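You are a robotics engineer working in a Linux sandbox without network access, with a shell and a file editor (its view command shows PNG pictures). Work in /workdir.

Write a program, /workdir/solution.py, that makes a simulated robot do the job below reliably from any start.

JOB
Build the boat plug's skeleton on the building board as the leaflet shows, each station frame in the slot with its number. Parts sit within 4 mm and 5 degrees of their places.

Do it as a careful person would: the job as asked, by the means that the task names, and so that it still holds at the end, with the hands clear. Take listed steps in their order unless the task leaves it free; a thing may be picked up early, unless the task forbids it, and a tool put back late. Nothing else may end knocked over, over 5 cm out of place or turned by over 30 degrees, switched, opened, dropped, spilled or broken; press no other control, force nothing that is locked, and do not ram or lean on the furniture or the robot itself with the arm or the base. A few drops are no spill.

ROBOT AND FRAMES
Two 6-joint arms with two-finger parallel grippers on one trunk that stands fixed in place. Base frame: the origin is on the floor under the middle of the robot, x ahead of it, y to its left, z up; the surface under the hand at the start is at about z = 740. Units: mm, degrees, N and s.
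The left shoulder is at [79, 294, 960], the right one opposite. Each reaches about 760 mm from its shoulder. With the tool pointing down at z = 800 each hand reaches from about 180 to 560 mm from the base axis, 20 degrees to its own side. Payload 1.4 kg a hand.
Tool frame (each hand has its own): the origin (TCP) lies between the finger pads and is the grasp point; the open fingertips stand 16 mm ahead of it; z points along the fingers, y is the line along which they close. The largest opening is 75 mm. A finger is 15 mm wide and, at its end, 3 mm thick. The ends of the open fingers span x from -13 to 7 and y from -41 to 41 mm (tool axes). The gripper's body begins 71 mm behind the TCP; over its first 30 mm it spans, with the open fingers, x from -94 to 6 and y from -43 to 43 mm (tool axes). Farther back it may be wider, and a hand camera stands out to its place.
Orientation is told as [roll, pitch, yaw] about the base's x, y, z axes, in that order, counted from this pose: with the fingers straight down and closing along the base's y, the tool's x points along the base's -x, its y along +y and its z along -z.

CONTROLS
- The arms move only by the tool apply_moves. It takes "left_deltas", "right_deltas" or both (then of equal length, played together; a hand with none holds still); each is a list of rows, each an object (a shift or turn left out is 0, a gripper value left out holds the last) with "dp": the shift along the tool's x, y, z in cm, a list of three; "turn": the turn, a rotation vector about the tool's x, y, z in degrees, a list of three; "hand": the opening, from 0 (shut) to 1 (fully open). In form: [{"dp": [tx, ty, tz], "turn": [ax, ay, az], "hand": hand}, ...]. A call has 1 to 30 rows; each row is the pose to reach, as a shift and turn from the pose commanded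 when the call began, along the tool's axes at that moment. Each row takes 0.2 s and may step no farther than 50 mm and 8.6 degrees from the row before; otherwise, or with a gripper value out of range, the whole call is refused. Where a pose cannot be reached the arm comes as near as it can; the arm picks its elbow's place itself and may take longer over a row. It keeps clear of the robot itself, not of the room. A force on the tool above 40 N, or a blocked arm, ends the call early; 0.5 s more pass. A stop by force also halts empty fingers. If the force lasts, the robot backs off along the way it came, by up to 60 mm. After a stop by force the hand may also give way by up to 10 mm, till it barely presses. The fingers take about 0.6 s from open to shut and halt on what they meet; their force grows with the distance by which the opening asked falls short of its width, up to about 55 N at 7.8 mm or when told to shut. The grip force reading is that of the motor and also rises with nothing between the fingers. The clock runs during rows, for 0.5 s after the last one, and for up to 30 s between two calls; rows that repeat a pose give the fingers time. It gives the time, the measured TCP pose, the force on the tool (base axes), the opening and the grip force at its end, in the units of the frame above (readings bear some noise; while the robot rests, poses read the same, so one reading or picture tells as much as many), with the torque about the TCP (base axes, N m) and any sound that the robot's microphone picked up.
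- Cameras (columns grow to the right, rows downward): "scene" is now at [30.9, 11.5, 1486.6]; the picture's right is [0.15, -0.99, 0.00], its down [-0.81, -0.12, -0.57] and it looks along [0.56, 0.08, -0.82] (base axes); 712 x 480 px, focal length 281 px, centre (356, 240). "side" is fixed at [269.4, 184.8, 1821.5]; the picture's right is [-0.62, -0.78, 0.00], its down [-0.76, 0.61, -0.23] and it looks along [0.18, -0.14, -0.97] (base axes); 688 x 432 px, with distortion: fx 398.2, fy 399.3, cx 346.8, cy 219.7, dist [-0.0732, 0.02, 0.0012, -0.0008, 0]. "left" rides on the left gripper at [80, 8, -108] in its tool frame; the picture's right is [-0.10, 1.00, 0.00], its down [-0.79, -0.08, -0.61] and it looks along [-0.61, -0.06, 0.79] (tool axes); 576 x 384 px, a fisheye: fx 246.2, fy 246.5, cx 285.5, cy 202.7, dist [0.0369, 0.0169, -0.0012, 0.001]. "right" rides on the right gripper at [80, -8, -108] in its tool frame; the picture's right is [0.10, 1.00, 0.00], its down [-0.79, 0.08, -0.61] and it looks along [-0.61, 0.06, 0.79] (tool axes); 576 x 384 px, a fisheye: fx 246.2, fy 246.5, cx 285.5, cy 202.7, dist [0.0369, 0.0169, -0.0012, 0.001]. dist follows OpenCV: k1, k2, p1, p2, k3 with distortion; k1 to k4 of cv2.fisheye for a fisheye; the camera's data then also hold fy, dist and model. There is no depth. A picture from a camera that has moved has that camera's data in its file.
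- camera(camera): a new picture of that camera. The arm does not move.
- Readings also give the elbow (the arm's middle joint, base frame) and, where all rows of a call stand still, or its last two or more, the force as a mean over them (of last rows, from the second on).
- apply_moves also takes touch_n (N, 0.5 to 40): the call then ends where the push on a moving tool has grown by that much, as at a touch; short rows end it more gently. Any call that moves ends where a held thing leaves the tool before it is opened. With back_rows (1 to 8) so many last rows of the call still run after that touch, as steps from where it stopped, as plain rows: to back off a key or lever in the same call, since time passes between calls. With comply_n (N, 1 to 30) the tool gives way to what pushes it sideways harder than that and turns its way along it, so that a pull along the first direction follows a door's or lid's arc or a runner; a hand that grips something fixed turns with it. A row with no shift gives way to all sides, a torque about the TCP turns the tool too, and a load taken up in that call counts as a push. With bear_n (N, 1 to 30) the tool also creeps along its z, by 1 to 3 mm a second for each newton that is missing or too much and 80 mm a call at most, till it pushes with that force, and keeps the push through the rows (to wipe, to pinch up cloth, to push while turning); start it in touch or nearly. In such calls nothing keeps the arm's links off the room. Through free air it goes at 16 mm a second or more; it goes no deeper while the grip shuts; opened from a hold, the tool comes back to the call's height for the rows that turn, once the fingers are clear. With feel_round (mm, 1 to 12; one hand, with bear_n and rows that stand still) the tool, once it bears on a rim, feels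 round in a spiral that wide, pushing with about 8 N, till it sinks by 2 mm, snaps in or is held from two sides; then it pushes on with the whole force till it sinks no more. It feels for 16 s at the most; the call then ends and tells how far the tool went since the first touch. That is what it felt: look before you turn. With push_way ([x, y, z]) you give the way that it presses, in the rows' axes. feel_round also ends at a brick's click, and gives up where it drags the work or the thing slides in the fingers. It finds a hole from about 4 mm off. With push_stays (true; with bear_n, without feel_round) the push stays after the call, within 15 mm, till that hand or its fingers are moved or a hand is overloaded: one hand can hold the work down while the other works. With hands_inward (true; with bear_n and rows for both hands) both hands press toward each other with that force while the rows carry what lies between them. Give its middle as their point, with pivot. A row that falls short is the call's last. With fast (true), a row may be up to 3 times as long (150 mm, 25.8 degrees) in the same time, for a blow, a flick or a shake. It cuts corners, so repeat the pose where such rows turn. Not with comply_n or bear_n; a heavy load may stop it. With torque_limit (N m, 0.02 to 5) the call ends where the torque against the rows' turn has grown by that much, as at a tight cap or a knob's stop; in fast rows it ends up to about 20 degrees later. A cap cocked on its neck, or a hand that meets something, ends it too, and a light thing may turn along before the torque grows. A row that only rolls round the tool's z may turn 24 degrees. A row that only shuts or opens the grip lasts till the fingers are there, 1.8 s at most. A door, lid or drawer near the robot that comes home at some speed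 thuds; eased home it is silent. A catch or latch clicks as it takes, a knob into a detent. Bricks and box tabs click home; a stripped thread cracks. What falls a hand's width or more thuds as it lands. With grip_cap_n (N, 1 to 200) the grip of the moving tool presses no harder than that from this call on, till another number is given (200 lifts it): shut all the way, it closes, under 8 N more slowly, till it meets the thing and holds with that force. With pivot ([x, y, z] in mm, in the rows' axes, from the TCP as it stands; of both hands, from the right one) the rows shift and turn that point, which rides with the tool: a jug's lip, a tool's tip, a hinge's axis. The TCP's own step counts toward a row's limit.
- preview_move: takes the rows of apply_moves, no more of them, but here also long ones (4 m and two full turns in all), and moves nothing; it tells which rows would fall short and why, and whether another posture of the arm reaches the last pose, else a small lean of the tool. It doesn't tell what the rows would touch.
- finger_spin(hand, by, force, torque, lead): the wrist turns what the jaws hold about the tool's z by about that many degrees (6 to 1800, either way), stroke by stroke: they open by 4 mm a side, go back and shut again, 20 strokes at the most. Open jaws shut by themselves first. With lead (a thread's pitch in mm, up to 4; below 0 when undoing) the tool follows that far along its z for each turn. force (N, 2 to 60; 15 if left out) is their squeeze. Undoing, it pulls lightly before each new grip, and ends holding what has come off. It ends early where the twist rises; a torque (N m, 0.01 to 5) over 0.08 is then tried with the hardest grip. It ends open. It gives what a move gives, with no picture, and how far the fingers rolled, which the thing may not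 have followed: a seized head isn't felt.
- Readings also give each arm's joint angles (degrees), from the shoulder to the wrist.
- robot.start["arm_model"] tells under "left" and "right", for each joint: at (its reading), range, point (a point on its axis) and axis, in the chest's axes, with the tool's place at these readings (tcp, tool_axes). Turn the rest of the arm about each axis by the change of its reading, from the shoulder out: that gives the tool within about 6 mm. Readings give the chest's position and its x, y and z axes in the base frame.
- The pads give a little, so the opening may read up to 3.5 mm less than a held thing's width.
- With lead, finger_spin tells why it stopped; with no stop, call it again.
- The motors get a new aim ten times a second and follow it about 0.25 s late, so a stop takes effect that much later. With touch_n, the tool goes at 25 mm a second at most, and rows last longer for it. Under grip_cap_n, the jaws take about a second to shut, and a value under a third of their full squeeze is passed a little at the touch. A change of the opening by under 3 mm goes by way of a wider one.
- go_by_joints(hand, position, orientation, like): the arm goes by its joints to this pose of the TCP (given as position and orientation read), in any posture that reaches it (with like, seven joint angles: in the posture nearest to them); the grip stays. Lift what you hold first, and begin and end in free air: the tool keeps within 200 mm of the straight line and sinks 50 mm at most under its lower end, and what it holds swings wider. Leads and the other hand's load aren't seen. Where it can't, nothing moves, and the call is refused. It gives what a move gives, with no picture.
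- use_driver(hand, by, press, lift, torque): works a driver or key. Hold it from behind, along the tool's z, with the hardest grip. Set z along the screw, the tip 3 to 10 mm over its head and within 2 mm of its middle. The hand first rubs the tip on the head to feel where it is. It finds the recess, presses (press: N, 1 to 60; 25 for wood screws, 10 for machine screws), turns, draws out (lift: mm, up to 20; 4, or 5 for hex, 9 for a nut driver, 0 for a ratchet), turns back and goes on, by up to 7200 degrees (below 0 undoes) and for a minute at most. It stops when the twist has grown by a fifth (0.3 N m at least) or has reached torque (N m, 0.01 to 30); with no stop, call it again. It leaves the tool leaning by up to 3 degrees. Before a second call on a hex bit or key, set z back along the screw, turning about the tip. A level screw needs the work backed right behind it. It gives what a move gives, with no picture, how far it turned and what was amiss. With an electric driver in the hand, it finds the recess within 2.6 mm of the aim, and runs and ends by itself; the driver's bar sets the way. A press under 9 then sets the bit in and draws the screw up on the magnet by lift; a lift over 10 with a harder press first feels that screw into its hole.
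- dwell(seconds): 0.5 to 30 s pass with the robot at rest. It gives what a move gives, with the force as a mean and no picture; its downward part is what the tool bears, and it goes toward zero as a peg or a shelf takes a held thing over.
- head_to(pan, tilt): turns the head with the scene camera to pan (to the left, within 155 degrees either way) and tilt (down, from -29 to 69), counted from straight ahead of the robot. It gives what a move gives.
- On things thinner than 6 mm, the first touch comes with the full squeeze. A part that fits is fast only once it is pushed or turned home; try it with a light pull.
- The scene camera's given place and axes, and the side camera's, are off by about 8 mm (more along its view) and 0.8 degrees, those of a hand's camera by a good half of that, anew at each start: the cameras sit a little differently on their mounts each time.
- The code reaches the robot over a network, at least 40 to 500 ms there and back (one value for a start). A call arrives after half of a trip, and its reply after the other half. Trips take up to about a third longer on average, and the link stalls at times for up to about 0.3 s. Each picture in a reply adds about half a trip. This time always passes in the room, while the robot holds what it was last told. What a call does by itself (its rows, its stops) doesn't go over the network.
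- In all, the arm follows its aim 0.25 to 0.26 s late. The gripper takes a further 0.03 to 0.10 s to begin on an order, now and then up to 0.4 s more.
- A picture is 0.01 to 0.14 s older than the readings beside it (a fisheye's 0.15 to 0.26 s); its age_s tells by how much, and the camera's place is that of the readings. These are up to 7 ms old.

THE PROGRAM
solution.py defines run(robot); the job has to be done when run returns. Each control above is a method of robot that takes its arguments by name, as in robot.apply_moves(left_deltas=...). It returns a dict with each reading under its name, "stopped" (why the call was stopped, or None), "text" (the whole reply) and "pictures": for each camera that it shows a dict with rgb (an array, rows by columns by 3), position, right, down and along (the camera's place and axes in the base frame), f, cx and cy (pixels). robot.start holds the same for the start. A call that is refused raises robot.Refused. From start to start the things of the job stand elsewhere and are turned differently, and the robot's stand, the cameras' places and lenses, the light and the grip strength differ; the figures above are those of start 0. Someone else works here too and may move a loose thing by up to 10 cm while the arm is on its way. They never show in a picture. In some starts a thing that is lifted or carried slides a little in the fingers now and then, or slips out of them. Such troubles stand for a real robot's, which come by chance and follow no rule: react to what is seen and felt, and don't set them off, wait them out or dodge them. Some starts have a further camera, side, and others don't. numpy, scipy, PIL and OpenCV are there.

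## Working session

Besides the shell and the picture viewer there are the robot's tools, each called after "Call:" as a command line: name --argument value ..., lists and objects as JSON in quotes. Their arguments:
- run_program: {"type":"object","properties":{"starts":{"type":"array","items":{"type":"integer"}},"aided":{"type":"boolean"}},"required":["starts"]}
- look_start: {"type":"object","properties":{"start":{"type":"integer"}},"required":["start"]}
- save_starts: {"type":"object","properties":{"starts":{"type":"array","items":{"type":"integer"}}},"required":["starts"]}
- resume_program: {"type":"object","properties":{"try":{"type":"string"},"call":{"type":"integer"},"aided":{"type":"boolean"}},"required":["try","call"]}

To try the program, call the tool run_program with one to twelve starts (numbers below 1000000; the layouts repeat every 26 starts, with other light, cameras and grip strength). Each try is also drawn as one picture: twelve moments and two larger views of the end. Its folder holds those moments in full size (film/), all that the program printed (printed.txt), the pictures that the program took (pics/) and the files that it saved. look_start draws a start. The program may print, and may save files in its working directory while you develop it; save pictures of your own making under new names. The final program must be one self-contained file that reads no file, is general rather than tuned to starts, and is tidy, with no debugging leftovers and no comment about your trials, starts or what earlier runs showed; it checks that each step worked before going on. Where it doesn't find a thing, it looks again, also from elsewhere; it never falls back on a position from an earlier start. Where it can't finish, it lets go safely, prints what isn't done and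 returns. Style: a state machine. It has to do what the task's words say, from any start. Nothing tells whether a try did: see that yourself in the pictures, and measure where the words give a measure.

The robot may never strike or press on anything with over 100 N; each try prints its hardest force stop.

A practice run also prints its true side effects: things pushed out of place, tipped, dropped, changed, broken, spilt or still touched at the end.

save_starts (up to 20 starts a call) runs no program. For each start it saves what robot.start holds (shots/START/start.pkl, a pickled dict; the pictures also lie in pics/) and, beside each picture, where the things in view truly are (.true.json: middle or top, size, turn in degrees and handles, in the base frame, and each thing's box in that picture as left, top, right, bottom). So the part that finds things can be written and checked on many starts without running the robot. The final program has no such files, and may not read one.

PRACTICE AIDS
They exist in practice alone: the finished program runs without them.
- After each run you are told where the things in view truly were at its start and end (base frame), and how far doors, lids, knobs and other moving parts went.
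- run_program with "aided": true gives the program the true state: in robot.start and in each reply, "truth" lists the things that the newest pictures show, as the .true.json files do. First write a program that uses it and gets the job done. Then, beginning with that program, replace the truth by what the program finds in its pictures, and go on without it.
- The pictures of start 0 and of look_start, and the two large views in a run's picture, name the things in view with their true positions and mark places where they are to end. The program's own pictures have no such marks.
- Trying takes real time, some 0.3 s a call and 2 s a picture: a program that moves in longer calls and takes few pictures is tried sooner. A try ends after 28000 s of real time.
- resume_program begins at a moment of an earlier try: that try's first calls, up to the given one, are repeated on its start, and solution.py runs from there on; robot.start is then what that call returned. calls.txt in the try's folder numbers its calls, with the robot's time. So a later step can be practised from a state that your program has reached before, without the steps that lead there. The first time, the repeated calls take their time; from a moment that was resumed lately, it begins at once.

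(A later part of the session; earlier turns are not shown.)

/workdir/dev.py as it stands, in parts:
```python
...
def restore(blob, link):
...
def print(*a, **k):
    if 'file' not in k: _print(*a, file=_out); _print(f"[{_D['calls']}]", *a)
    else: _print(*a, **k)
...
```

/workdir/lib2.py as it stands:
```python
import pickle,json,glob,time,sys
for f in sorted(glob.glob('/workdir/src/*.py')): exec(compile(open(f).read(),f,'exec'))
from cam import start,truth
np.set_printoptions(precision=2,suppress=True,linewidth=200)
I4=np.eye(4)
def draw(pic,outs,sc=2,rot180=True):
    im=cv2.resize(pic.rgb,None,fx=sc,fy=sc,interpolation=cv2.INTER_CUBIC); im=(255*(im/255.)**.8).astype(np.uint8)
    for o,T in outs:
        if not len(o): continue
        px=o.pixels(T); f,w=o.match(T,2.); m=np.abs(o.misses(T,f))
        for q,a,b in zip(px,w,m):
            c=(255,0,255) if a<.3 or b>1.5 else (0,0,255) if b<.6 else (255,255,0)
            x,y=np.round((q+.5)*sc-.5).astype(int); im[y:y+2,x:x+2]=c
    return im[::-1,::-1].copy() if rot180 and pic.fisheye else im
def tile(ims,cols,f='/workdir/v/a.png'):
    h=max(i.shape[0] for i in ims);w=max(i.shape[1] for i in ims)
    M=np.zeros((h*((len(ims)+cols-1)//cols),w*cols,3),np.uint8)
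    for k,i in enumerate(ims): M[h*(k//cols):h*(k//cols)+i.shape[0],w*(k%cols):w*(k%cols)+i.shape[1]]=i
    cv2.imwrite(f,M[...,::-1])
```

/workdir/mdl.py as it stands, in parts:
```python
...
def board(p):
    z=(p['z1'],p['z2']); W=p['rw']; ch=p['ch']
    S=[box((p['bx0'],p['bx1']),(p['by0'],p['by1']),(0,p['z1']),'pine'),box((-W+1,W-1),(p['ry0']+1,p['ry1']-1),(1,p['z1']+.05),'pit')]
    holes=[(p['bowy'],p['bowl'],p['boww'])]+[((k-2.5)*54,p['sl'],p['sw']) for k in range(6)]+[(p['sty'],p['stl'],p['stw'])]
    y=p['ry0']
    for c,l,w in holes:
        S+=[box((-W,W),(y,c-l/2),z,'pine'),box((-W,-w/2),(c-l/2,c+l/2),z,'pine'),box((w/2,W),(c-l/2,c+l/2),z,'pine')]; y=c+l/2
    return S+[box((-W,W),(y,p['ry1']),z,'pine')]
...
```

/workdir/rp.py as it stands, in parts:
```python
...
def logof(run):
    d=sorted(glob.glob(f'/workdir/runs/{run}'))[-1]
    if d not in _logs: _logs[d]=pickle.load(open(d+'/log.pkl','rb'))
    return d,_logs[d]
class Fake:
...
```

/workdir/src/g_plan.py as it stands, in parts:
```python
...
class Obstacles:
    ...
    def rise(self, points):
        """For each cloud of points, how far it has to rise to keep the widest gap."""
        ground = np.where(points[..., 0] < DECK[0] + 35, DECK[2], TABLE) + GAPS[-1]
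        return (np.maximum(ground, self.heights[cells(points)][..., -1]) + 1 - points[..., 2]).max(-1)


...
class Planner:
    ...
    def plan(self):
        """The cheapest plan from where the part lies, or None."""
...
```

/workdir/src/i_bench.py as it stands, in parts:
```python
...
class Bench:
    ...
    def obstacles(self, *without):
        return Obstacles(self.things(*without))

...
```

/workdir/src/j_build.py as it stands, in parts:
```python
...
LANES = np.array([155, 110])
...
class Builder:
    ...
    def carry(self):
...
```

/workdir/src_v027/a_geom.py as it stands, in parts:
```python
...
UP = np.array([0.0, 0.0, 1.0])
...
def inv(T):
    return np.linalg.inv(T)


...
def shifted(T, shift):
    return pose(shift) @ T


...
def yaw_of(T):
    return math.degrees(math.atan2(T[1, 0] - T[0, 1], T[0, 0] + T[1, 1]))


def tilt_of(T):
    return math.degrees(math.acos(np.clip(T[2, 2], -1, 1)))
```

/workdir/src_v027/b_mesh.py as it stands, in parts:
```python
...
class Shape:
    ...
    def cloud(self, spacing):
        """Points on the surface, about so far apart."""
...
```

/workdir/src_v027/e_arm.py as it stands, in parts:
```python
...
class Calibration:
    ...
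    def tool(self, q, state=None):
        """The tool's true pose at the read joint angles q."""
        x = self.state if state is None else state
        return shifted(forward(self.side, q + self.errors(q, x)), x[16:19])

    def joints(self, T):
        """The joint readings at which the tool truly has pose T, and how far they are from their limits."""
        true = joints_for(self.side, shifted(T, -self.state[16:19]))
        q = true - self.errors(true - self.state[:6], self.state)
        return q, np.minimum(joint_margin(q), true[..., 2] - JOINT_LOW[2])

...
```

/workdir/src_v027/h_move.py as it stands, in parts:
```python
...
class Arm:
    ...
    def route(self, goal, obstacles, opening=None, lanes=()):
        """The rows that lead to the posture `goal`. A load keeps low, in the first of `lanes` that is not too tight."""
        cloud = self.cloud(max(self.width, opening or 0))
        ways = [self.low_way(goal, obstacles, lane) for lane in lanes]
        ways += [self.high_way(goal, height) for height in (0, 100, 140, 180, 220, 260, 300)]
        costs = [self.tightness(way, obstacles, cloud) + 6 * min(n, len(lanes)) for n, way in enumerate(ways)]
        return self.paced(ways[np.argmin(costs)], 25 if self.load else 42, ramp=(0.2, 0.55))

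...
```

```bash
cd /workdir && cat show.sh; for s in 34 37; do echo == $s; grep -n "" runs/028_start$s/calls.txt | awk -F: -v a=$([ $s = 34 ] && echo 198 || echo 210) '$1>=a && $1<=a+18' | cut -c1-230; done; ./show.sh 028_start34 196 215 | cut -c1-200
```

```text
#!/bin/bash
# show.sh RUN [from-call]: condensed dev log
d=$(ls -d runs/${1}* | tail -1); echo $d
awk -v f=${2:-0} -v t=${3:-99999} '/^\[/{c=substr($1,2)+0} c>=f&&c<=t' $d/dev.txt | sed -E 's/ sd\[[^]]*\]//g; s/  +/ /g; s/ cpu=[0-9]+//; s/\[ /[/g'
== 34
198:198 372.8 s apply_moves
199:199 373.8 s apply_moves
200:200 375.5 s apply_moves
201:201 381.1 s apply_moves
202:202 383.9 s apply_moves
203:203 384.0 s camera
204:204 385.3 s apply_moves
205:205 386.9 s apply_moves
206:206 388.6 s apply_moves
207:207 389.4 s go_by_joints
208:208 393.0 s apply_moves
209:209 394.6 s apply_moves
210:210 396.3 s apply_moves
211:211 397.1 s go_by_joints
212:212 400.2 s apply_moves
213:213 400.4 s camera
214:214 401.7 s apply_moves
215:215 403.3 s apply_moves
216:216 405.0 s apply_moves
== 37
210:210 426.0 s apply_moves
211:211 427.0 s apply_moves
212:212 428.7 s apply_moves
213:213 432.8 s apply_moves
214:214 435.8 s apply_moves
215:215 436.0 s camera
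216:216 438.5 s apply_moves
217:217 440.1 s apply_moves
218:218 441.8 s apply_moves
219:219 442.6 s go_by_joints
220:220 445.7 s apply_moves
221:221 445.8 s camera
222:222 447.6 s apply_moves
223:223 449.3 s apply_moves
224:224 451.0 s apply_moves
225:225 451.9 s go_by_joints
226:226 454.9 s apply_moves
227:227 455.0 s camera
228:228 457.0 s apply_moves
runs/028_start34
[197] t=371 carry frame 5 real=716
Setback: DROPPED frame 5 left the tool.
[199] t=374 recover frame 5 real=719
[200] t=376 put_back frame 5 real=722
 replan right 17.4 RELAY [267 -356 791][0 -10 -90]
[200] t=376 carry frame 5 real=723
[202] t=384 set_down frame 5 real=746
 p203 load 0.14/261 [0.02 -0.45 0.01 0.32 0. -0.05] | 0.31/233 [9.15 -0.39 -7.14 0.54 -7.35 -0.41]
 TRUTH fifth st est-true [-5.6 31.1 31.4] tilt 9 4.6 yaw -2.6 w 11.2
 STOPPED stopped in row 3 (right hand): the force on the tool passed its limit at 48 N (the readings are from after the stop)
Setback: stopped in row 3 (right hand): the force on the tool passed its limit at 48 N (the readings are from after the stop).
[204] t=385 recover frame 5 real=751
[207] t=389 put_back frame 5 real=760
 replan right 17.4 RELAY [267 -356 791][0 -10 -90]
[207] t=389 carry frame 5 real=760
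 STOPPED stopped in row 9 (right hand): the force on the tool passed its limit at 42 N (the readings are from after the stop)
Setback: stopped in row 9 (right hand): the force on the tool passed its limit at 42 N (the readings are from after the stop).
[208] t=393 recover frame 5 real=767
[211] t=397 put_back frame 5 real=778
 replan right 17.4 RELAY [267 -356 791][0 -10 -90]
[211] t=397 carry frame 5 real=779
[212] t=400 set_down frame 5 real=784
 p213 load 0.11/262 [0.02 -0.69 -0. 0.25 -0. 0.02] | 0.29/198 [9.11 -0.51 -10.43 0.89 5.89 0.27]
 TRUTH fifth st est-true [-3.6 34.3 30.9] tilt 10 2.2 yaw -1.4 w 10.9
 STOPPED stopped in row 3 (right hand): the force on the tool passed its limit at 50 N (the readings are from after the stop)
Setback: stopped in row 3 (right hand): the force on the tool passed its limit at 50 N (the readings are from after the stop).
[214] t=402 recover frame 5 real=788
```

View /workdir/runs/028_start34/film.png

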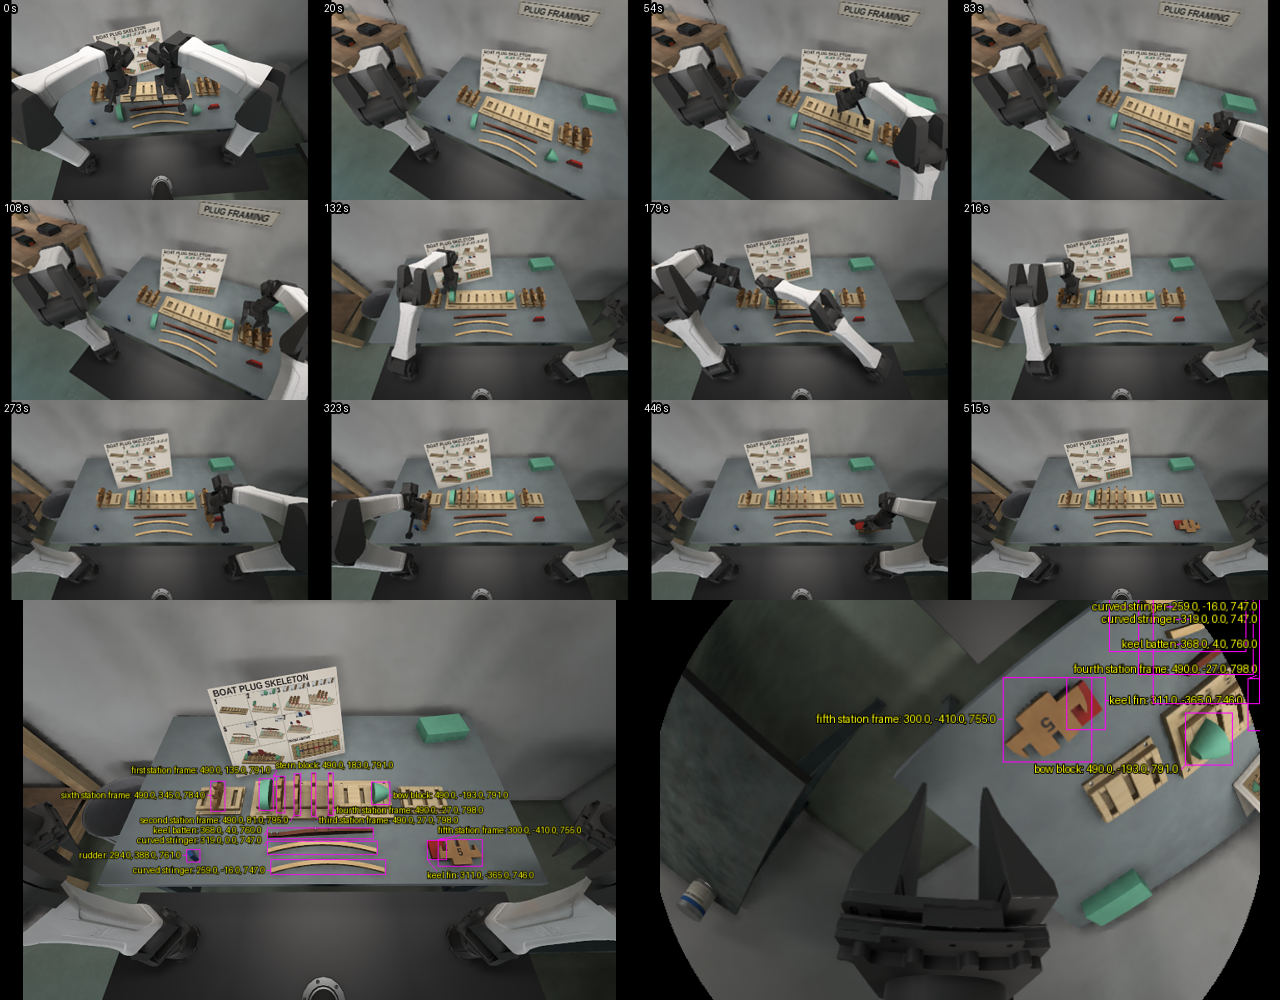

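```bash
cd /workdir && ./show.sh 028_start26 340 362 | cut -c1-190; ./show.sh 028_start28 146 164 | cut -c1-190;  ./show.sh 028_start28 280 328 | grep -v board | cut -c1-220
```

```text
runs/028_start26
[341] t=778 insert frame 6 real=1246
 p343 board 0.76/1022 [0.97 0.2 0.88 0.06 -0.28 -0.12]
 p343 load 0.45/132 [0.04 -0.14 0.44 -0.1 0.06 0.19]
 TRUTH sixth st est-true [0.3 -0.5 -0.6] tilt 0 0.4 yaw 0.1 w 11.5
 p344 board 0.82/982 [-0.05 0.09 -0.06 0.01 0.02 -0.02]
 p344 side 0.70/15 [-1.21 -0.07 0.19 0.05 2.02 -0.03] TRUTH sixth st est-true [0.3 -0.6 -0.5] tilt 0 2.1 yaw 0.0
 >>>> at [-1.02 0.18 -0.18 -0.32 2.12 0.02] F [0.4, 0.8, 3.2]
[344] t=782 release frame 6 real=1258
[346] t=788 inspect frame 6 real=1262
 p347 board 0.83/987 [0.08 -0.35 0.28 -0.03 -0.01 -0.01]
 p347 seated frame 6 0.81/37 [-0.08 -0.36 -0.16 -0.83 0.38 -0.2 ]
 >>>> FINAL frame 6 [-0.08 -0.36 -0.16 -0.83 0.38 -0.2 ]
[347] t=788 survey frame 6 real=1265
 p354 find missing [] [0.98, 0.98, 0.96, 0.99, 0.63, 0.89, 0.59]
[354] t=802 calibrate frame 6 real=1277
[354] t=802 read_racks frame 6 real=1277
[354] t=802 choose frame 6 real=1277
 plan stringer right 21.7 final [314 -109 758][0 -40 78] [588 -107 817][0 -40 76]
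[354] t=802 approach stringer real=1279
 p357 board 0.78/466 [1.19 4.07 3.8 0.3 -0.43 0.39]
 p357 confirm stringer 0.92/137 [1.25 1.84 0.51 -0.1 0.11 -0.37]
[357] t=811 grasp stringer real=1287
 STOPPED stopped in row 8 (right hand): the force on the tool passed its limit at 40 N (the readings are from after the stop)
Setback: stopped in row 8 (right hand): the force on the tool passed its limit at 40 N (the readings are from after the stop).
[359] t=816 recover stringer real=1289
runs/028_start28
[150] t=358 insert frame 1 real=584
 p152 board 0.77/548 [2.03 1.24 3.77 0.66 -0.72 0.02]
 p152 load 0.12/148 [0.08 -0.13 -0.14 0.2 -0.05 -0.33] | 0.54/171 [-11.58 -3.8 -23.14 -1.95 13.61 0.12]
 TRUTH first st est-true [23.9 -1.8 -11.6] tilt 43 11.7 yaw -0.5 w 10.9
 p153 board 0.88/220 [-0.11 -0.14 0.18 -0.02 0.04 0.02]
 p153 side 0.23/79 [1.66 -0.33 8.54 0.01 -2.48 -0.14] | 0.23/87 [1.75 -0.25 9.09 0.02 -2.89 -0.1 ] 
 >>>> at [-2.82 -0.48 12.21 0.37 11.65 -1.48] F [-3.8, 0.3, 6.2]
 p155 board 0.72/565 [1.9 0.79 3.78 0.62 -0.76 -0.06]
 p155 load 0.29/118 [-0.02 1.71 0.05 0.85 0. 0.01] | 0.58/183 [-10.85 1.6 -7.03 0.44 10.43 0.67]
 TRUTH first st est-true [17.1 -0.8 -18.6] tilt 44 23.3 yaw 0.3 w 10.9
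 p156 board 0.86/231 [-0.01 0.13 -0.16 0.02 0.01 0. ]
 p156 side 0.23/54 [-1.07 -0.03 -3.04 -0.06 2.05 0.09] | 0.59/45 [-33.58 -0.21 11.41 0.1 20.68 0.41] TRUTH first st est-true [0.8 -1.4 -1.4] tilt 44 44.0 yaw 0.7
 >>>> at [-41.37 -1.9 31.98 -0.35 44. 1.6 ] F [-5.6, 1.0, 6.1]
 p158 board 0.72/443 [-0.14 1.34 4.44 0.3 0.06 -0.09]
 p158 load 0.34/260 [0.02 1.15 0.02 0.2 -0.01 0.51] | 0.43/288 [-15.41 1.12 -11.39 0.15 14.09 0.64]
 TRUTH first st est-true [10.4 -1.1 -8.9] tilt 75 57.3 yaw 0.9 w 10.9
 p159 board 0.92/216 [-0.04 0.03 -0.14 0.01 0.03 0.02]
 p159 side 0.26/43 [-0.19 -0.03 0.95 0. -2.67 -0.11] | 0.31/44 [-4.15 0.29 -11.8 -0.03 -1.38 -0.05] 
 >>>> at [-16.67 -1.13 41.49 0.41 57.31 0.86] F [-1.0, -1.1, 5.4]
 settle right dq [0.09 0.95 1.26 -2.04 -0.39 0.43] d [-2.39 -0.24 -12.4 ] F [-0.3, 0.0, -1.7]
[160] t=381 align frame 1 real=637
 p161 board 0.73/417 [-0.08 1.91 5.18 0.63 -0.42 -0.17]
 p161 load 0.42/292 [-0.02 -0.01 -0. -0.1 0.01 0.01]
 TRUTH first st est-true [10.2 -0.2 -9.1] tilt 76 58.0 yaw 1.5 w 10.9
 p162 board 0.92/223 [-0.01 0.02 -0.18 0.02 0.02 0.01]
 p162 side 0.28/38 [-4.72 0.03 -2.85 -0.04 0.57 -0.03] | 0.69/37 [-23.16 0.26 -2.4 0.15 18.08 0.5 ] TRUTH first st est-true [-0. -0.3 -0.4] tilt 76 76.1 yaw 2.1
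 >>>> at [-33.36 -1.73 60.96 0.33 76.07 1.78] F [-0.3, 0.0, -1.7]
Setback: the right arm cannot go straight there.
[162] t=381 recover frame 1 real=643
runs/028_start28
[290] t=659 choose real=1107
[290] t=659 review real=1107
 p293 seated bow block 0.94/43 [0.04 -0.17 -0.15 -0.39 -0.15 -0.27]
 p293 seated stern block 0.96/40 [-0.31 0.47 -0.15 0.18 0.15 0.46]
 p293 seated frame 1 0.92/95 [-0.2 0.17 0.18 0.04 -0.14 -0.32]
 p293 seated frame 2 0.90/132 [0.13 -0.18 0.11 -0.35 0.14 -0.15]
[293] t=672 choose real=1117
 plan frame 3 right 66.0 PASS [315 -1 914][-40 -8 0] [284 -314 764][0 15 112] [367 -29 906][31 -42 42]
[293] t=672 approach frame 3 real=1118
 p296 confirm frame 3 0.93/373 [0.39 -0.11 -0.87 0.15 -0.15 -0.07]
[296] t=679 grasp frame 3 real=1124
 settle right dq [0.2 -0.31 0.09 -0.16 2.57 0.43] d [2.23 -5.47 4.82] F [-2.6, 4.0, 13.6]
Setback: the fingers do not get round the frame 3.
[298] t=686 recover frame 3 real=1129
[300] t=690 survey real=1133
 p305 find missing [] [0.98, 0.99, 0.97, 0.99, 0.68, 0.75, 0.18]
[305] t=699 calibrate real=1141
[305] t=699 read_racks real=1141
[305] t=699 choose real=1141
[305] t=699 search real=1141
[305] t=699 choose real=1141
[305] t=699 review real=1141
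 p308 seated bow block 0.96/42 [0.24 -0.14 -0.22 -0.15 -0.29 -0. ]
 p308 seated stern block 0.94/41 [-0.32 0.34 -0.23 0.16 0.04 0.39]
 p308 seated frame 1 0.90/93 [-0.09 0.3 0.18 0.2 -0.19 -0.23]
 p308 seated frame 2 0.89/130 [0.14 -0.31 0.13 -0.41 0.05 -0.16]
[308] t=706 choose real=1146
 plan frame 3 right 50.0 PASS [355 43 980][-47 -50 45] [278 -374 778][0 -14 -68] [389 20 957][50 42 -23]
[308] t=706 approach frame 3 real=1148
 p311 confirm frame 3 0.37/325 [-2. -2.19 -4.09 -1.32 1.39 1.28]
[311] t=713 grasp frame 3 real=1155
 settle right dq [-0.23 -0.74 0.4 0.54 -0.69 -0.44] d [-2.81 1.87 1.6 ] F [-1.6, 0.9, 4.7]
Setback: the fingers missed the frame 3.
[314] t=721 recover frame 3 real=1161
[316] t=725 survey real=1163
 p320 find missing [] [0.98, 0.98, 0.97, 0.99, 0.68, 0.64, 0.33]
[320] t=730 calibrate real=1168
[320] t=730 read_racks real=1168
[320] t=730 choose real=1168
[320] t=730 search real=1168
[320] t=730 choose real=1168
[320] t=730 review real=1168
 p323 seated bow block 0.94/42 [0.15 -0.18 -0.28 -0.44 -0.14 -0.13]
 p323 seated stern block 0.94/40 [-0.32 0.37 -0.23 0.15 0.11 0.36]
 p323 seated frame 1 0.90/94 [-0.06 0.3 0.03 0.03 -0.26 -0.46]
 p323 seated frame 2 0.88/132 [0.12 -0.26 0.11 -0.41 0.13 -0.17]
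[323] t=736 choose real=1174
 plan frame 3 right 52.2 PASS [270 58 937][-22 -30 38] [277 -374 779][-1 -36 -69] [291 41 902][17 50 -46]
[323] t=736 approach frame 3 real=1177
 p326 confirm frame 3 0.22/415 [-1.59 2.06 -0.64 1.35 1.66 -1.42]
Setback: the frame 3 is not where it was.
[326] t=745 recover frame 3 real=1185
[328] t=749 survey real=1187
 p332 find missing ['fin'] [0.98, 0.98, 0.97, 1.0, 0.68, 0.48, 0.36, 0.31, 0.23, 0.32, 0.24]
 p334 find missing ['fin'] [0.43, 0.27, 0.19, 0.19, 0.23, 0.2]
 p336 find missing ['fin'] [0.47, 0.24, 0.32, 0.23, 0.28, 0.24]
 p338 find missing ['fin'] [0.46, 0.32, 0.3, 0.3, 0.24, 0.22]
```

```bash
cd /workdir && ./show.sh 028_start32 410 494 | grep -v board | cut -c1-220; ./show.sh 028_start29 512 526 | grep -v board | cut -c1-220
```

```text
runs/028_start32
[414] t=814 carry keel batten real=1414
Setback: DROPPED keel batten left the tool.
[417] t=821 recover keel batten real=1422
[419] t=824 survey real=1425
 p423 find missing [] [0.89, 0.51, 0.99, 0.61]
[423] t=829 calibrate real=1431
[423] t=829 read_racks real=1431
[423] t=829 choose real=1431
[423] t=829 search real=1431
 p426 find missing [] []
 p428 find missing [] []
 p430 find missing [] []
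 p432 find missing [] []
 p437 find missing [] []
 p439 find missing [] []
 p441 find missing [] []
 p443 find missing [] []
 likely keel batten 16 [(array([269.76, 48.89, 753.51]), array([0.99, -0.05, -0.15]))]
[443] t=864 choose real=1483
[443] t=864 examine real=1483
 likely keel batten 16 [(array([260.73, 46.23, 753.86]), array([-0.99, 0.05, -0.14]))]
 PINPOINT keel batten 17 144 best [0.73 0.73 0.73 0.59] (array([262.75, 48.78, 751.64]), array([-1. , 0.08, -0.01]), 'TRUTH keel bat est-true [-0.8 0.7 1.6] tilt 90 90.7 yaw 4.3')
[456] t=898 choose real=1547
[456] t=898 review real=1547
 p459 seated stringer 0.90/136 [-0.12 1.49 0.32 -0.18 -0.69 0.02]
 p459 seated stringer 0.96/163 [0.17 -0.03 0.6 0.07 -0.23 -0.05]
[459] t=915 choose real=1561
 plan keel batten left 52.0 PASS [202 7 1007][45 -4 10] [296 52 766][1 -4 -5] [278 61 989][-44 14 28]
[459] t=915 approach keel batten real=1566
 p461 confirm keel batten 0.88/249 [-0.42 -0.96 0.82 0.03 -0.1 0.26]
[461] t=923 grasp keel batten real=1575
 settle left dq [0.01 0.09 0.06 -0.08 0.17 -0.04] d [0.04 0.61 -0.75] F [0.0, 0.0, -0.1]
 p466 load 0.76/250 [-0.01 -0. 0.11 -0.11 -0.09 -0.01]
 TRUTH keel bat est-true [-1. 0.5 1.5] tilt 90 90.6 yaw 4.6 w 27.0
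[466] t=932 carry keel batten real=1588
[468] t=939 hand_over keel batten real=1601
 p469 load 0.39/225 [-0.01 -0.04 0.65 -0.37 -0.1 -0. ]
 TRUTH keel bat est-true [-11.1 9.3 20.6] tilt 50 48.5 yaw -29.5 w 27.0
 p472 side 0.11/100 [2.58 -3.65 -3.5 -0.29 0.15 -1.24] | 0.10/103 [2.38 -2.67 -1.58 -0.4 0.04 -1.61] 
Setback: the keel batten is not to be seen in the other hand.
[472] t=944 recover keel batten real=1615
[477] t=953 put_back keel batten real=1630
 replan left 49.9 PASS [278 61 989][-44 14 28]
[477] t=953 carry keel batten real=1630
[478] t=956 hand_over keel batten real=1634
 p479 load 0.41/228 [-0.01 0.05 0.02 -0.06 -0.09 -0. ]
 TRUTH keel bat est-true [-11.1 9.5 19.9] tilt 49 48.3 yaw -30.3 w 27.0
 p482 side 0.07/120 [-0.1 -2.11 -1.78 -0.15 0.08 -3.88] | 0.07/171 [2.94 -6.08 -1.34 0.03 0.02 -1.52] 
Setback: the keel batten is not to be seen in the other hand.
[482] t=962 recover keel batten real=1644
[487] t=971 put_back keel batten real=1656
 replan left 49.9 PASS [278 61 989][-44 14 28]
[487] t=971 carry keel batten real=1657
[488] t=974 hand_over keel batten real=1660
 p489 load 0.40/228 [-0.01 0.02 -0. -0.09 -0.05 0. ]
 TRUTH keel bat est-true [-11.5 9.8 20.2] tilt 49 48.2 yaw -30.3 w 27.0
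 p492 side 0.09/107 [3.62 -1.2 -1.77 -0.38 0.11 -1.01] | 0.08/104 [3.92 -1.85 -1.35 -0.42 0.07 -0.59] 
Setback: the keel batten is not to be seen in the other hand.
[492] t=979 recover keel batten real=1670
runs/028_start29
[512] t=1015 calibrate keel batten real=1787
[512] t=1015 read_racks keel batten real=1787
[512] t=1015 choose keel batten real=1787
 plan rudder left 3.7 final [213 187 767][0 10 26] [445 156 852][-1 10 90]
[512] t=1015 approach rudder real=1787
 p515 confirm rudder 0.79/51 [0.23 -0.76 0.05 0.23 0.01 -0.27] | 0.50/70 [-0.19 0.68 -0.09 0.04 0.17 -0.42]
[515] t=1020 grasp rudder real=1797
 settle left dq [-0.03 -0.01 -0.13 0.14 -0.06 -0.12] d [0.43 -0.18 0.4 ] F [-0.6, 0.1, 0.6]
 p520 load 0.82/126 [0.14 0.01 0.02 0.04 0.05 0.09]
 TRUTH rudder est-true [0.3 -0.6 0.3] tilt 0 0.2 yaw 0.1 w 11.1
[520] t=1028 carry rudder real=1812
Setback: DROPPED rudder left the tool.
[523] t=1034 recover rudder real=1821
[525] t=1037 survey real=1824
 p529 find missing [] [0.98, 0.62]
```

```bash
cd /workdir && ./show.sh 028_start28 136 151 | cut -c1-190; ./show.sh 028_start28 270 290 | grep -v board| cut -c1-250;  ./show.sh 028_start28 338 466 | grep -v 'board\|seated\|calibrate\|read_racks\|choose\|find missing' | cut -c1-230; python3 - <<'E'
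import cv2,numpy as np
ims=[cv2.imread(f'runs/028_start{s}/p{c:04d}.png') for s,c in ((28,148),(28,149),(28,153),(28,296),(28,311),(28,326),(32,466),(32,469),(32,472))]
ims=[i[::-1,::-1] if i is not None else np.zeros((384,576,3),np.uint8) for i in ims]
cv2.imwrite('v/a.png',np.vstack([np.hstack(ims[k:k+3]) for k in (0,3,6)]))
E
```

```text
runs/028_start28
[138] t=319 carry frame 1 real=522
[142] t=332 watch frame 1 real=539
 outlook [479 370 892][2 -22 -91]
[144] t=340 align frame 1 real=551
 p145 board 0.60/922 [-1.54 -4.39 -6.56 -0.43 0.72 -0.43]
 p145 load 0.30/110 [0.01 0.69 0.05 0.57 0.02 -0.52] | 0.47/131 [-22.32 0.77 -14.64 0.44 12.96 -0.28]
 TRUTH first st est-true [10.3 -0.8 16.9] tilt 42 14.9 yaw 0.1 w 10.9
 p146 board 0.88/225 [-2.3 0.34 -2.19 0.17 0.15 -0.26]
 p146 side 0.30/80 [4.97 -0.07 -0.52 0.02 0.55 0.08] | 0.66/59 [-17.52 0.32 -15.38 0.23 24.75 -0.04] TRUTH first st est-true [2.1 -1. -0. ] tilt 42 39.6 yaw -0.2
 >>>> at [-67.17 -0.76 29.69 -1.07 39.63 0.77] F [-16.9, -4.3, 30.9]
 settle right dq [0.54 -0.95 0.06 -3.58 2.48 -1.28] d [0.7 2.74 19.76] F [-9.3, -3.1, 10.1]
 settle right dq [0.84 1.14 0.3 -10.13 4.8 -3.26] d [1.63 1.7 16.49] F [-14.6, -4.6, 18.0]
 settle right dq [1.02 2.85 0.4 -15.48 6.25 -4.25] d [2.26 1.45 13.75] F [-20.1, -6.9, 27.1]
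[150] t=358 insert frame 1 real=584
 p152 board 0.77/548 [2.03 1.24 3.77 0.66 -0.72 0.02]
 p152 load 0.12/148 [0.08 -0.13 -0.14 0.2 -0.05 -0.33] | 0.54/171 [-11.58 -3.8 -23.14 -1.95 13.61 0.12]
 TRUTH first st est-true [23.9 -1.8 -11.6] tilt 43 11.7 yaw -0.5 w 10.9
 p153 board 0.88/220 [-0.11 -0.14 0.18 -0.02 0.04 0.02]
 p153 side 0.23/79 [1.66 -0.33 8.54 0.01 -2.48 -0.14] | 0.23/87 [1.75 -0.25 9.09 0.02 -2.89 -0.1 ] 
 >>>> at [-2.82 -0.48 12.21 0.37 11.65 -1.48] F [-3.8, 0.3, 6.2]
 p155 board 0.72/565 [1.9 0.79 3.78 0.62 -0.76 -0.06]
 p155 load 0.29/118 [-0.02 1.71 0.05 0.85 0. 0.01] | 0.58/183 [-10.85 1.6 -7.03 0.44 10.43 0.67]
 TRUTH first st est-true [17.1 -0.8 -18.6] tilt 44 23.3 yaw 0.3 w 10.9
 p156 board 0.86/231 [-0.01 0.13 -0.16 0.02 0.01 0. ]
 p156 side 0.23/54 [-1.07 -0.03 -3.04 -0.06 2.05 0.09] | 0.59/45 [-33.58 -0.21 11.41 0.1 20.68 0.41] TRUTH first st est-true [0.8 -1.4 -1.4] tilt 44 44.0 yaw 0.7
 >>>> at [-41.37 -1.9 31.98 -0.35 44. 1.6 ] F [-5.6, 1.0, 6.1]
 p158 board 0.72/443 [-0.14 1.34 4.44 0.3 0.06 -0.09]
 p158 load 0.34/260 [0.02 1.15 0.02 0.2 -0.01 0.51] | 0.43/288 [-15.41 1.12 -11.39 0.15 14.09 0.64]
 TRUTH first st est-true [10.4 -1.1 -8.9] tilt 75 57.3 yaw 0.9 w 10.9
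 p159 board 0.92/216 [-0.04 0.03 -0.14 0.01 0.03 0.02]
 p159 side 0.26/43 [-0.19 -0.03 0.95 0. -2.67 -0.11] | 0.31/44 [-4.15 0.29 -11.8 -0.03 -1.38 -0.05] 
 >>>> at [-16.67 -1.13 41.49 0.41 57.31 0.86] F [-1.0, -1.1, 5.4]
 settle right dq [0.09 0.95 1.26 -2.04 -0.39 0.43] d [-2.39 -0.24 -12.4 ] F [-0.3, 0.0, -1.7]
runs/028_start28
[277] t=623 choose real=1068
[277] t=623 examine real=1068
 likely frame 3 16 [(array([266.12, -345.12, 755.77]), array([-0.02, 0.97, -0.23]))]
 PINPOINT frame 3 17 84 best [0.77 0.77 0.77 0.77] (array([266.22, -345.56, 757.25]), array([0. , 0.97, -0.25]), 'TRUTH third st est-true [0. -0.3 1.2] tilt 105 104.6 yaw -0.9')
[290] t=659 choose real=1107
[290] t=659 review real=1107
 p293 seated bow block 0.94/43 [0.04 -0.17 -0.15 -0.39 -0.15 -0.27]
 p293 seated stern block 0.96/40 [-0.31 0.47 -0.15 0.18 0.15 0.46]
 p293 seated frame 1 0.92/95 [-0.2 0.17 0.18 0.04 -0.14 -0.32]
 p293 seated frame 2 0.90/132 [0.13 -0.18 0.11 -0.35 0.14 -0.15]
runs/028_start28
[338] t=762 search real=1203
 likely frame 3 16 [(array([254.5 , -357. , 758.76]), array([0.05, -1. , -0.08]))]
[359] t=805 examine real=1256
 likely frame 3 16 [(array([256.22, -358.14, 752.79]), array([-0. , -0.99, -0.13]))]
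 PINPOINT frame 3 17 96 best [0.74 0.74 0.74 0.74] (array([255.66, -356.83, 756.5 ]), array([0.01, -0.97, -0.23]), 'TRUTH third st est-true [-0.4 0.3 1.5] tilt 103 103.4 yaw -3.3')
[372] t=841 review real=1295
 plan frame 3 right 70.5 PASS [315 -1 914][-40 -8 0] [275 -327 764][0 13 108] [367 -29 906][31 -42 42]
[375] t=854 approach frame 3 real=1306
 p378 confirm frame 3 0.93/373 [0.35 -0.07 -0.88 0.13 -0.12 -0.04]
[378] t=862 grasp frame 3 real=1313
 settle right dq [-0.1 -0.44 -0.06 -0.14 2.6 0.37] d [3.21 -6.69 5.47] F [-1.8, 0.5, 6.8]
Setback: the fingers do not get round the frame 3.
[380] t=868 recover frame 3 real=1317
[382] t=871 survey real=1320
[387] t=881 search real=1327
[387] t=881 review real=1327
 plan frame 3 right 74.5 PASS [315 -1 914][-40 -8 0] [276 -328 765][0 13 109] [367 -29 906][31 -42 42]
[390] t=888 approach frame 3 real=1333
 p393 confirm frame 3 0.23/377 [2.66 1.71 -1.94 -0.21 -0.04 -0.38]
Setback: the frame 3 is not where it was.
[393] t=895 recover frame 3 real=1341
[395] t=900 survey real=1344
[405] t=916 search real=1364
 likely frame 3 16 [(array([260.49, -364.85, 758.14]), array([0.03, -0.99, -0.11]))]
[426] t=959 examine real=1414
 likely frame 3 16 [(array([261.06, -366.48, 754.38]), array([0.06, -0.99, -0.1 ]))]
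 PINPOINT frame 3 17 96 best [0.74 0.74 0.74 0.74] (array([261.21, -364.77, 755.88]), array([-0. , 0.98, -0.22]), 'TRUTH third st est-true [-0.8 0.4 0.9] tilt 102 102.6 yaw -1.7')
[439] t=993 review real=1458
 plan frame 3 right 80.4 PASS [315 -1 914][-40 -8 0] [281 -335 764][0 13 108] [367 -29 906][31 -42 42]
[442] t=1010 approach frame 3 real=1473
 p445 confirm frame 3 0.94/377 [0.08 -0.38 -0.97 0.12 -0.1 0.04]
[445] t=1017 grasp frame 3 real=1482
 settle right dq [0.17 -0.76 -0.12 1.64 2.56 0.42] d [-2.23 -6.5 6.17] F [-4.0, 8.1, 24.4]
Setback: the fingers do not get round the frame 3.
[447] t=1024 recover frame 3 real=1488
[449] t=1027 survey real=1494
[454] t=1037 search real=1512
[454] t=1037 review real=1512
 plan frame 3 right 84.4 PASS [315 -1 914][-40 -8 0] [282 -336 764][0 12 108] [367 -29 906][31 -42 42]
[457] t=1044 approach frame 3 real=1523
 p460 confirm frame 3 0.10/367 [2.04 1.77 0.04 -0.03 0.14 -0.47]
Setback: the frame 3 is not where it was.
[460] t=1052 recover frame 3 real=1531
[462] t=1055 survey real=1534
[465] t=1064 finish real=1540
Not in place: frame 3, frame 4, frame 5, frame 6, stringer, stringer, keel batten, rudder, fin.[ WARN:0@0.010] global loadsave.cpp:275 findDecoder imread_('runs/028_start28/p0148.png'): can't open/read file: check file path/integrity
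[ WARN:0@0.010] global loadsave.cpp:275 findDecoder imread_('runs/028_start28/p0149.png'): can't open/read file: check file path/integrity
```

View /workdir/v/a.png

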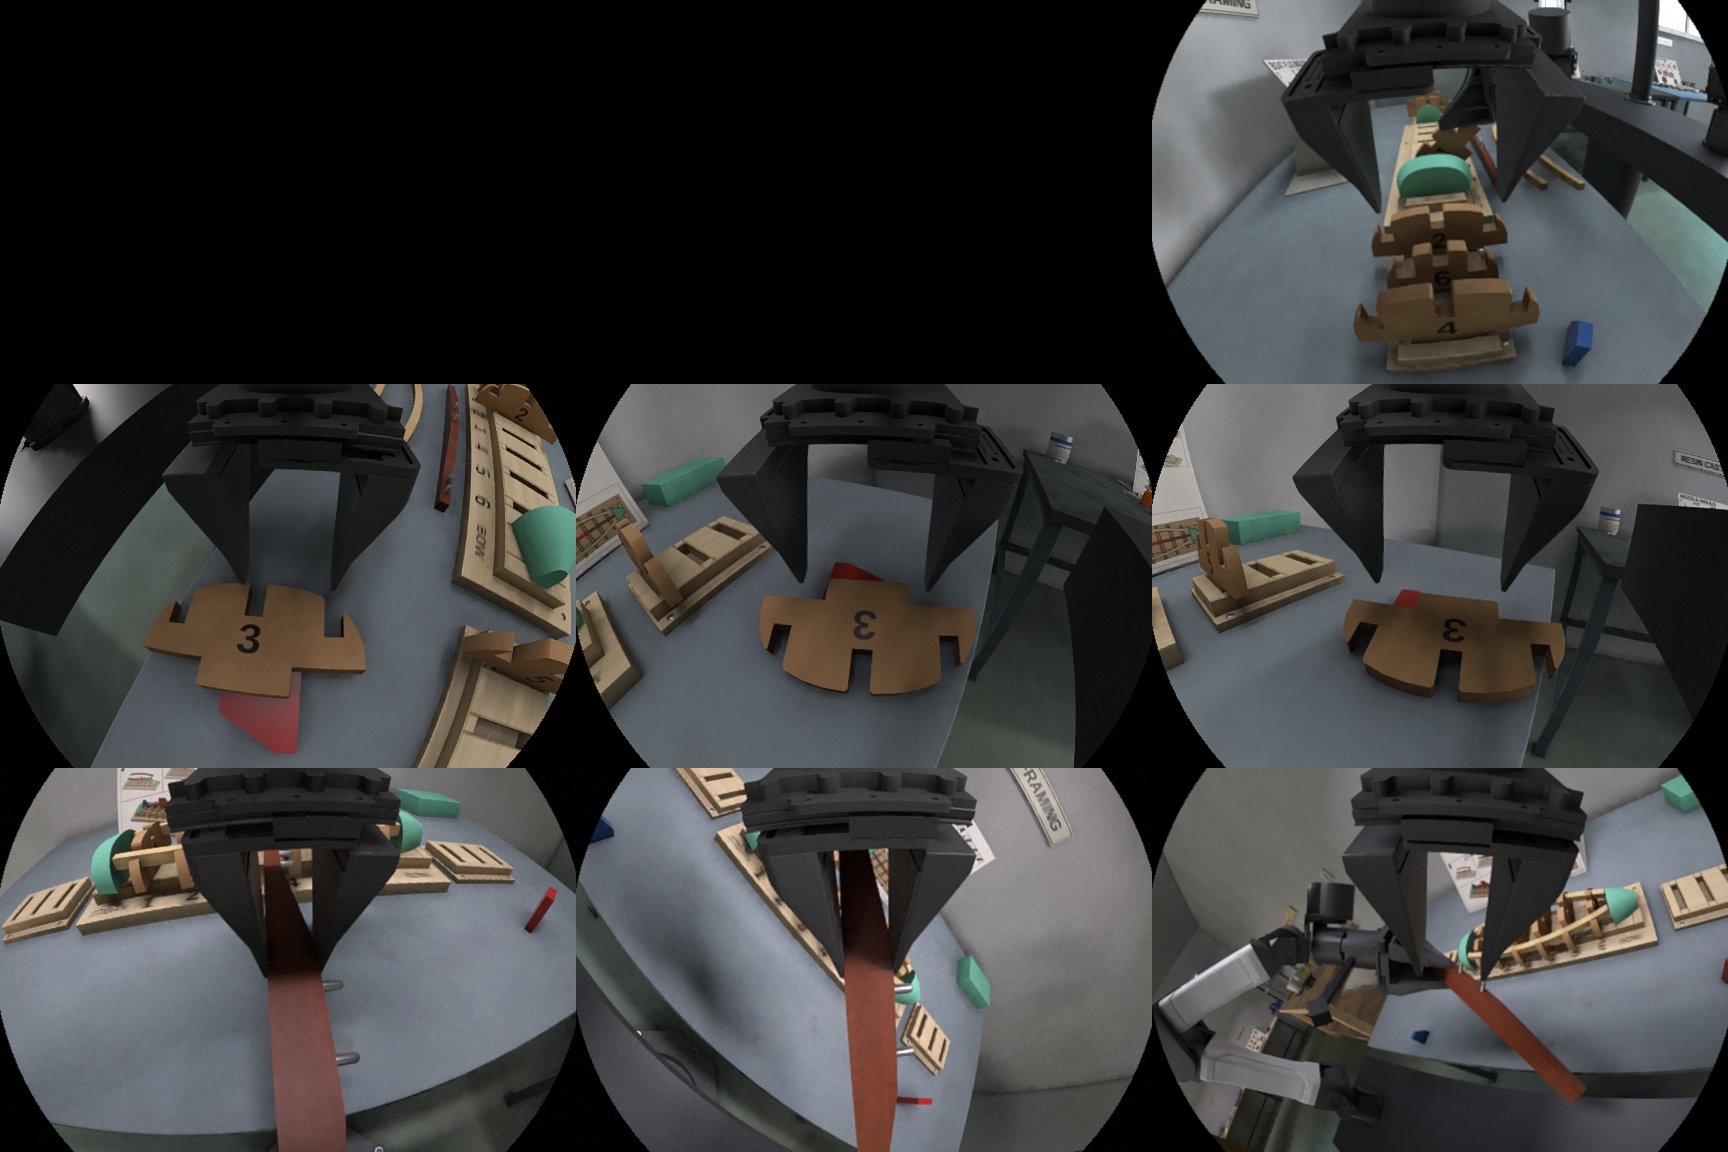

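```bash
cd /workdir && ./show.sh 028_start28 100 138 | grep -v 'board\|calibrate\|read_racks' | cut -c1-190; sed -n 132,146p runs/028_start28/calls.txt | tr '\n' ';'; ls runs/028_start28 | grep -v '^p0' ; ls runs/028_start28/film; cat > h16.py <<'E'
exec(open('rp.py').read())
run,call=sys.argv[1],int(sys.argv[2])
d,(log,snaps)=logof(run)
k=[k for k in snaps if k[1]=='carry' and k[0]==call][-1]
e=[e for e in log if e['call']<=call][-1]
b=restore(snaps[k],Fake(e,d)); plan,arm=b.plan,b.arm
over = 0 if plan.next_grip else plan.part.depth + 12
posture=arm.calibration.joints(shifted(plan.target, UP * over) @ arm.hold)[0]
O=b.bench.obstacles(); P=np.array(arm.route(posture,O,None,b.bench.board[0,3]-LANES))
for q in P:
    T=arm.calibration.tool(q); L=T@inv(arm.hold); pts=carry(L,plan.part.shape.cloud(5))
    print(T[:3,3].round(),q.round(),'low',pts[:,2].min().round(),'rise',O.rise(pts).round(),'tilt',round(tilt_of(L)),'yaw',round(yaw_of(L)))
E
python3 h16.py 028_start28 138
```

```text
runs/028_start28
[109] t=249 choose real=351
[109] t=249 review real=351
 p111 seated bow block 0.95/34 [-0.25 0.87 -0.17 0.91 -0.22 -0.13]
[111] t=262 choose real=379
 plan stern block left 3.0 final [318 185 785][0 0 -3] [461 185 803][0 0 -1]
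[111] t=262 approach stern block real=379
 p113 confirm stern block 0.91/124 [0.33 0.05 -0.42 -0.06 0.18 -0.12] | 0.66/124 [1.07 0.63 0.91 0.28 -0.13 -0.06]
[113] t=267 grasp stern block real=389
 settle left dq [0.11 -0.12 -0.06 -0.01 -0.01 -0.14] d [0.54 -0.78 0.75] F [-1.7, 1.0, 0.9]
 p118 load 0.81/173 [-0.59 0.09 0.29 0.28 0.69 -0.22]
 TRUTH stern bl est-true [-0.4 -0.8 1. ] tilt 0 0.8 yaw -0.5 w 29.1
[118] t=277 carry stern block real=418
[119] t=282 watch stern block real=425
[119] t=282 align stern block real=425
 p120 load 0.85/171 [-0.19 -0.09 0.12 -0.14 0.1 0.03]
 TRUTH stern bl est-true [0.8 0.3 -0.3] tilt 1 0.2 yaw -0.6 w 29.1
 >>>> at [-0.25 -1.79 29.64 -0.17 0.08 0.4 ] F [1.9, -1.0, -0.2]
 settle left dq [-0.05 0.13 -0.07 -0.12 -0.03 -0.05] d [0.62 0.21 -0.79] F [0.4, 0.6, -0.4]
[121] t=286 insert stern block real=443
 p123 load 0.86/175 [-0.1 0.02 0.08 0.04 0.12 -0.03]
 TRUTH stern bl est-true [0.4 0.5 -0.5] tilt 1 0.2 yaw 0.0 w 29.1
 >>>> at [-0.53 0.36 0.35 -0.22 -0.09 0.01] F [1.4, 0.1, 5.9]
[123] t=290 release stern block real=457
[125] t=295 inspect stern block real=465
 p127 seated stern block 0.82/123 [-0.14 0.55 0.31 0.33 0.27 0.14]
 >>>> FINAL stern block [-0.14 0.55 0.31 0.33 0.27 0.14]
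[127] t=297 survey stern block real=475
 p130 find missing [] [0.99, 0.98, 0.96, 1.0, 0.65, 0.81, 0.5]
[130] t=303 choose stern block real=493
 plan frame 1 right 22.3 final [445 -342 799][0 -40 -1] [450 138 807][0 -40 -1]
[130] t=303 approach frame 1 real=493
 p133 confirm frame 1 0.65/82 [-2.98 -0.13 -0.5 -0.02 0.05 -0.04]
[133] t=309 grasp frame 1 real=508
 settle right dq [-0.14 -0.12 0.1 0.04 0.19 -0.08] d [-0.71 -1.45 0.18] F [0.7, 1.5, 1.4]
 p138 load 0.60/112 [0.06 -0.55 0.21 -0.33 0.05 0.16]
 TRUTH first st est-true [-2.7 -1.5 0.5] tilt 0 0.5 yaw -0.1 w 11.5
[138] t=319 carry frame 1 real=522
132 309.0 s apply_moves;133 309.5 s camera;134 311.1 s apply_moves;135 315.8 s apply_moves;136 317.1 s apply_moves;137 319.2 s apply_moves;138 319.6 s camera;139 323.2 s apply_moves;140 325.7 s apply_moves;141 328.5 s apply_moves;142 331.8 s apply_moves;143 336.6 s apply_moves;144 339.6 s apply_moves;145 340.0 s camera;146 340.8 s camera;calls.txt
dev.txt
film
film.png
log.pkl
pics
printed.txt
solution.py
00_0s.png
01_45s.png
02_131s.png
03_182s.png
04_377s.png
05_544s.png
06_615s.png
07_730s.png
08_805s.png
09_911s.png
10_1024s.png
11_1064s.png
[ 440. -343.  835.] [ -8.  16. 129.  -5.  85.  -4.] low 785.0 rise 3.0 tilt 0 yaw -1
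[ 436. -343.  838.] [ -8.  15. 130.  -5.  85.  -4.] low 788.0 rise 0.0 tilt 0 yaw -1
[ 411. -343.  838.] [ -9.  10. 136.  -6.  85.  -5.] low 788.0 rise 0.0 tilt 0 yaw -1
[ 387. -343.  841.] [-10.   5. 141.  -6.  84.  -5.] low 791.0 rise -3.0 tilt 0 yaw -1
[ 365. -343.  850.] [-11.  -1. 145.  -3.  83.  -6.] low 801.0 rise 0.0 tilt 0 yaw -1
[ 345. -343.  865.] [-12.  -8. 147.   2.  83.  -7.] low 815.0 rise -13.0 tilt 0 yaw -1
[ 322. -343.  869.] [-13. -15. 150.   5.  82.  -8.] low 820.0 rise 0.0 tilt 0 yaw -1
[ 297. -343.  869.] [-15. -22. 154.   8.  81.  -9.] low 820.0 rise 0.0 tilt 0 yaw -1
[ 293. -324.  870.] [-10. -24. 155.  10.  84.  -5.] low 819.0 rise 0.0 tilt 1 yaw -1
[ 293. -300.  866.] [ -2. -23. 156.  10.  89.   1.] low 815.0 rise -8.0 tilt 2 yaw -1
[ 293. -275.  864.] [  6. -22. 155.  10.  93.   8.] low 812.0 rise -5.0 tilt 2 yaw -1
[ 293. -251.  863.] [ 13. -20. 154.  10.  98.  14.] low 810.0 rise -45.0 tilt 3 yaw -1
[ 294. -226.  862.] [ 20. -18. 152.  11. 102.  20.] low 809.0 rise -43.0 tilt 3 yaw -1
[ 294. -202.  861.] [ 26. -14. 150.  11. 105.  25.] low 807.0 rise -41.0 tilt 4 yaw -1
[ 294. -177.  860.] [ 32. -11. 147.  12. 108.  31.] low 806.0 rise -27.0 tilt 4 yaw -1
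[ 294. -152.  859.] [ 37.  -7. 144.  13. 111.  35.] low 805.0 rise -14.0 tilt 5 yaw -1
[ 294. -127.  859.] [ 42.  -2. 140.  15. 113.  40.] low 804.0 rise -13.0 tilt 5 yaw -2
[ 294. -102.  859.] [ 46.   2. 136.  17. 115.  44.] low 804.0 rise -13.0 tilt 5 yaw -2
[294. -78. 859.] [ 50.   6. 131.  19. 117.  47.] low 804.0 rise -14.0 tilt 5 yaw -2
[294. -53. 859.] [ 53.  10. 126.  21. 118.  51.] low 805.0 rise -12.0 tilt 5 yaw -2
[294. -28. 859.] [ 56.  14. 121.  24. 120.  53.] low 805.0 rise -0.0 tilt 4 yaw -2
[294.  -3. 860.] [ 58.  18. 115.  27. 121.  56.] low 807.0 rise -2.0 tilt 4 yaw -2
[294.  22. 861.] [ 61.  22. 109.  30. 122.  58.] low 808.0 rise -3.0 tilt 3 yaw -2
[294.  47. 863.] [ 63.  26. 103.  33. 123.  60.] low 810.0 rise -5.0 tilt 3 yaw -1
[293.  72. 864.] [ 65.  30.  96.  36. 124.  62.] low 812.0 rise -19.0 tilt 2 yaw -1
[293.  97. 866.] [ 66.  35.  88.  39. 125.  64.] low 815.0 rise -22.0 tilt 2 yaw -1
[293. 121. 868.] [ 68.  39.  81.  43. 126.  65.] low 818.0 rise -28.0 tilt 1 yaw -1
[301. 138. 869.] [ 68.  43.  74.  45. 127.  65.] low 820.0 rise -32.0 tilt 0 yaw -1
[326. 138. 869.] [ 65.  45.  71.  44. 126.  61.] low 820.0 rise -32.0 tilt 0 yaw -1
[347. 138. 857.] [ 63.  48.  69.  42. 125.  59.] low 807.0 rise -20.0 tilt 0 yaw -1
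[369. 138. 849.] [ 61.  51.  66.  41. 124.  56.] low 799.0 rise 0.0 tilt 0 yaw -1
[394. 138. 849.] [ 58.  54.  60.  42. 123.  54.] low 799.0 rise 0.0 tilt 0 yaw -1
[416. 138. 860.] [ 56.  56.  53.  45. 123.  51.] low 810.0 rise -11.0 tilt 0 yaw -1
[440. 138. 865.] [ 54.  61.  43.  49. 122.  49.] low 816.0 rise -16.0 tilt 0 yaw -1
[449. 138. 850.] [ 53.  64.  41.  48. 121.  48.] low 800.0 rise -1.0 tilt 0 yaw -1
[449. 138. 841.] [ 53.  64.  43.  46. 121.  48.] low 791.0 rise 8.0 tilt 0 yaw -1
[449. 138. 836.] [ 53.  64.  44.  45. 121.  48.] low 786.0 rise 13.0 tilt 0 yaw -1
```

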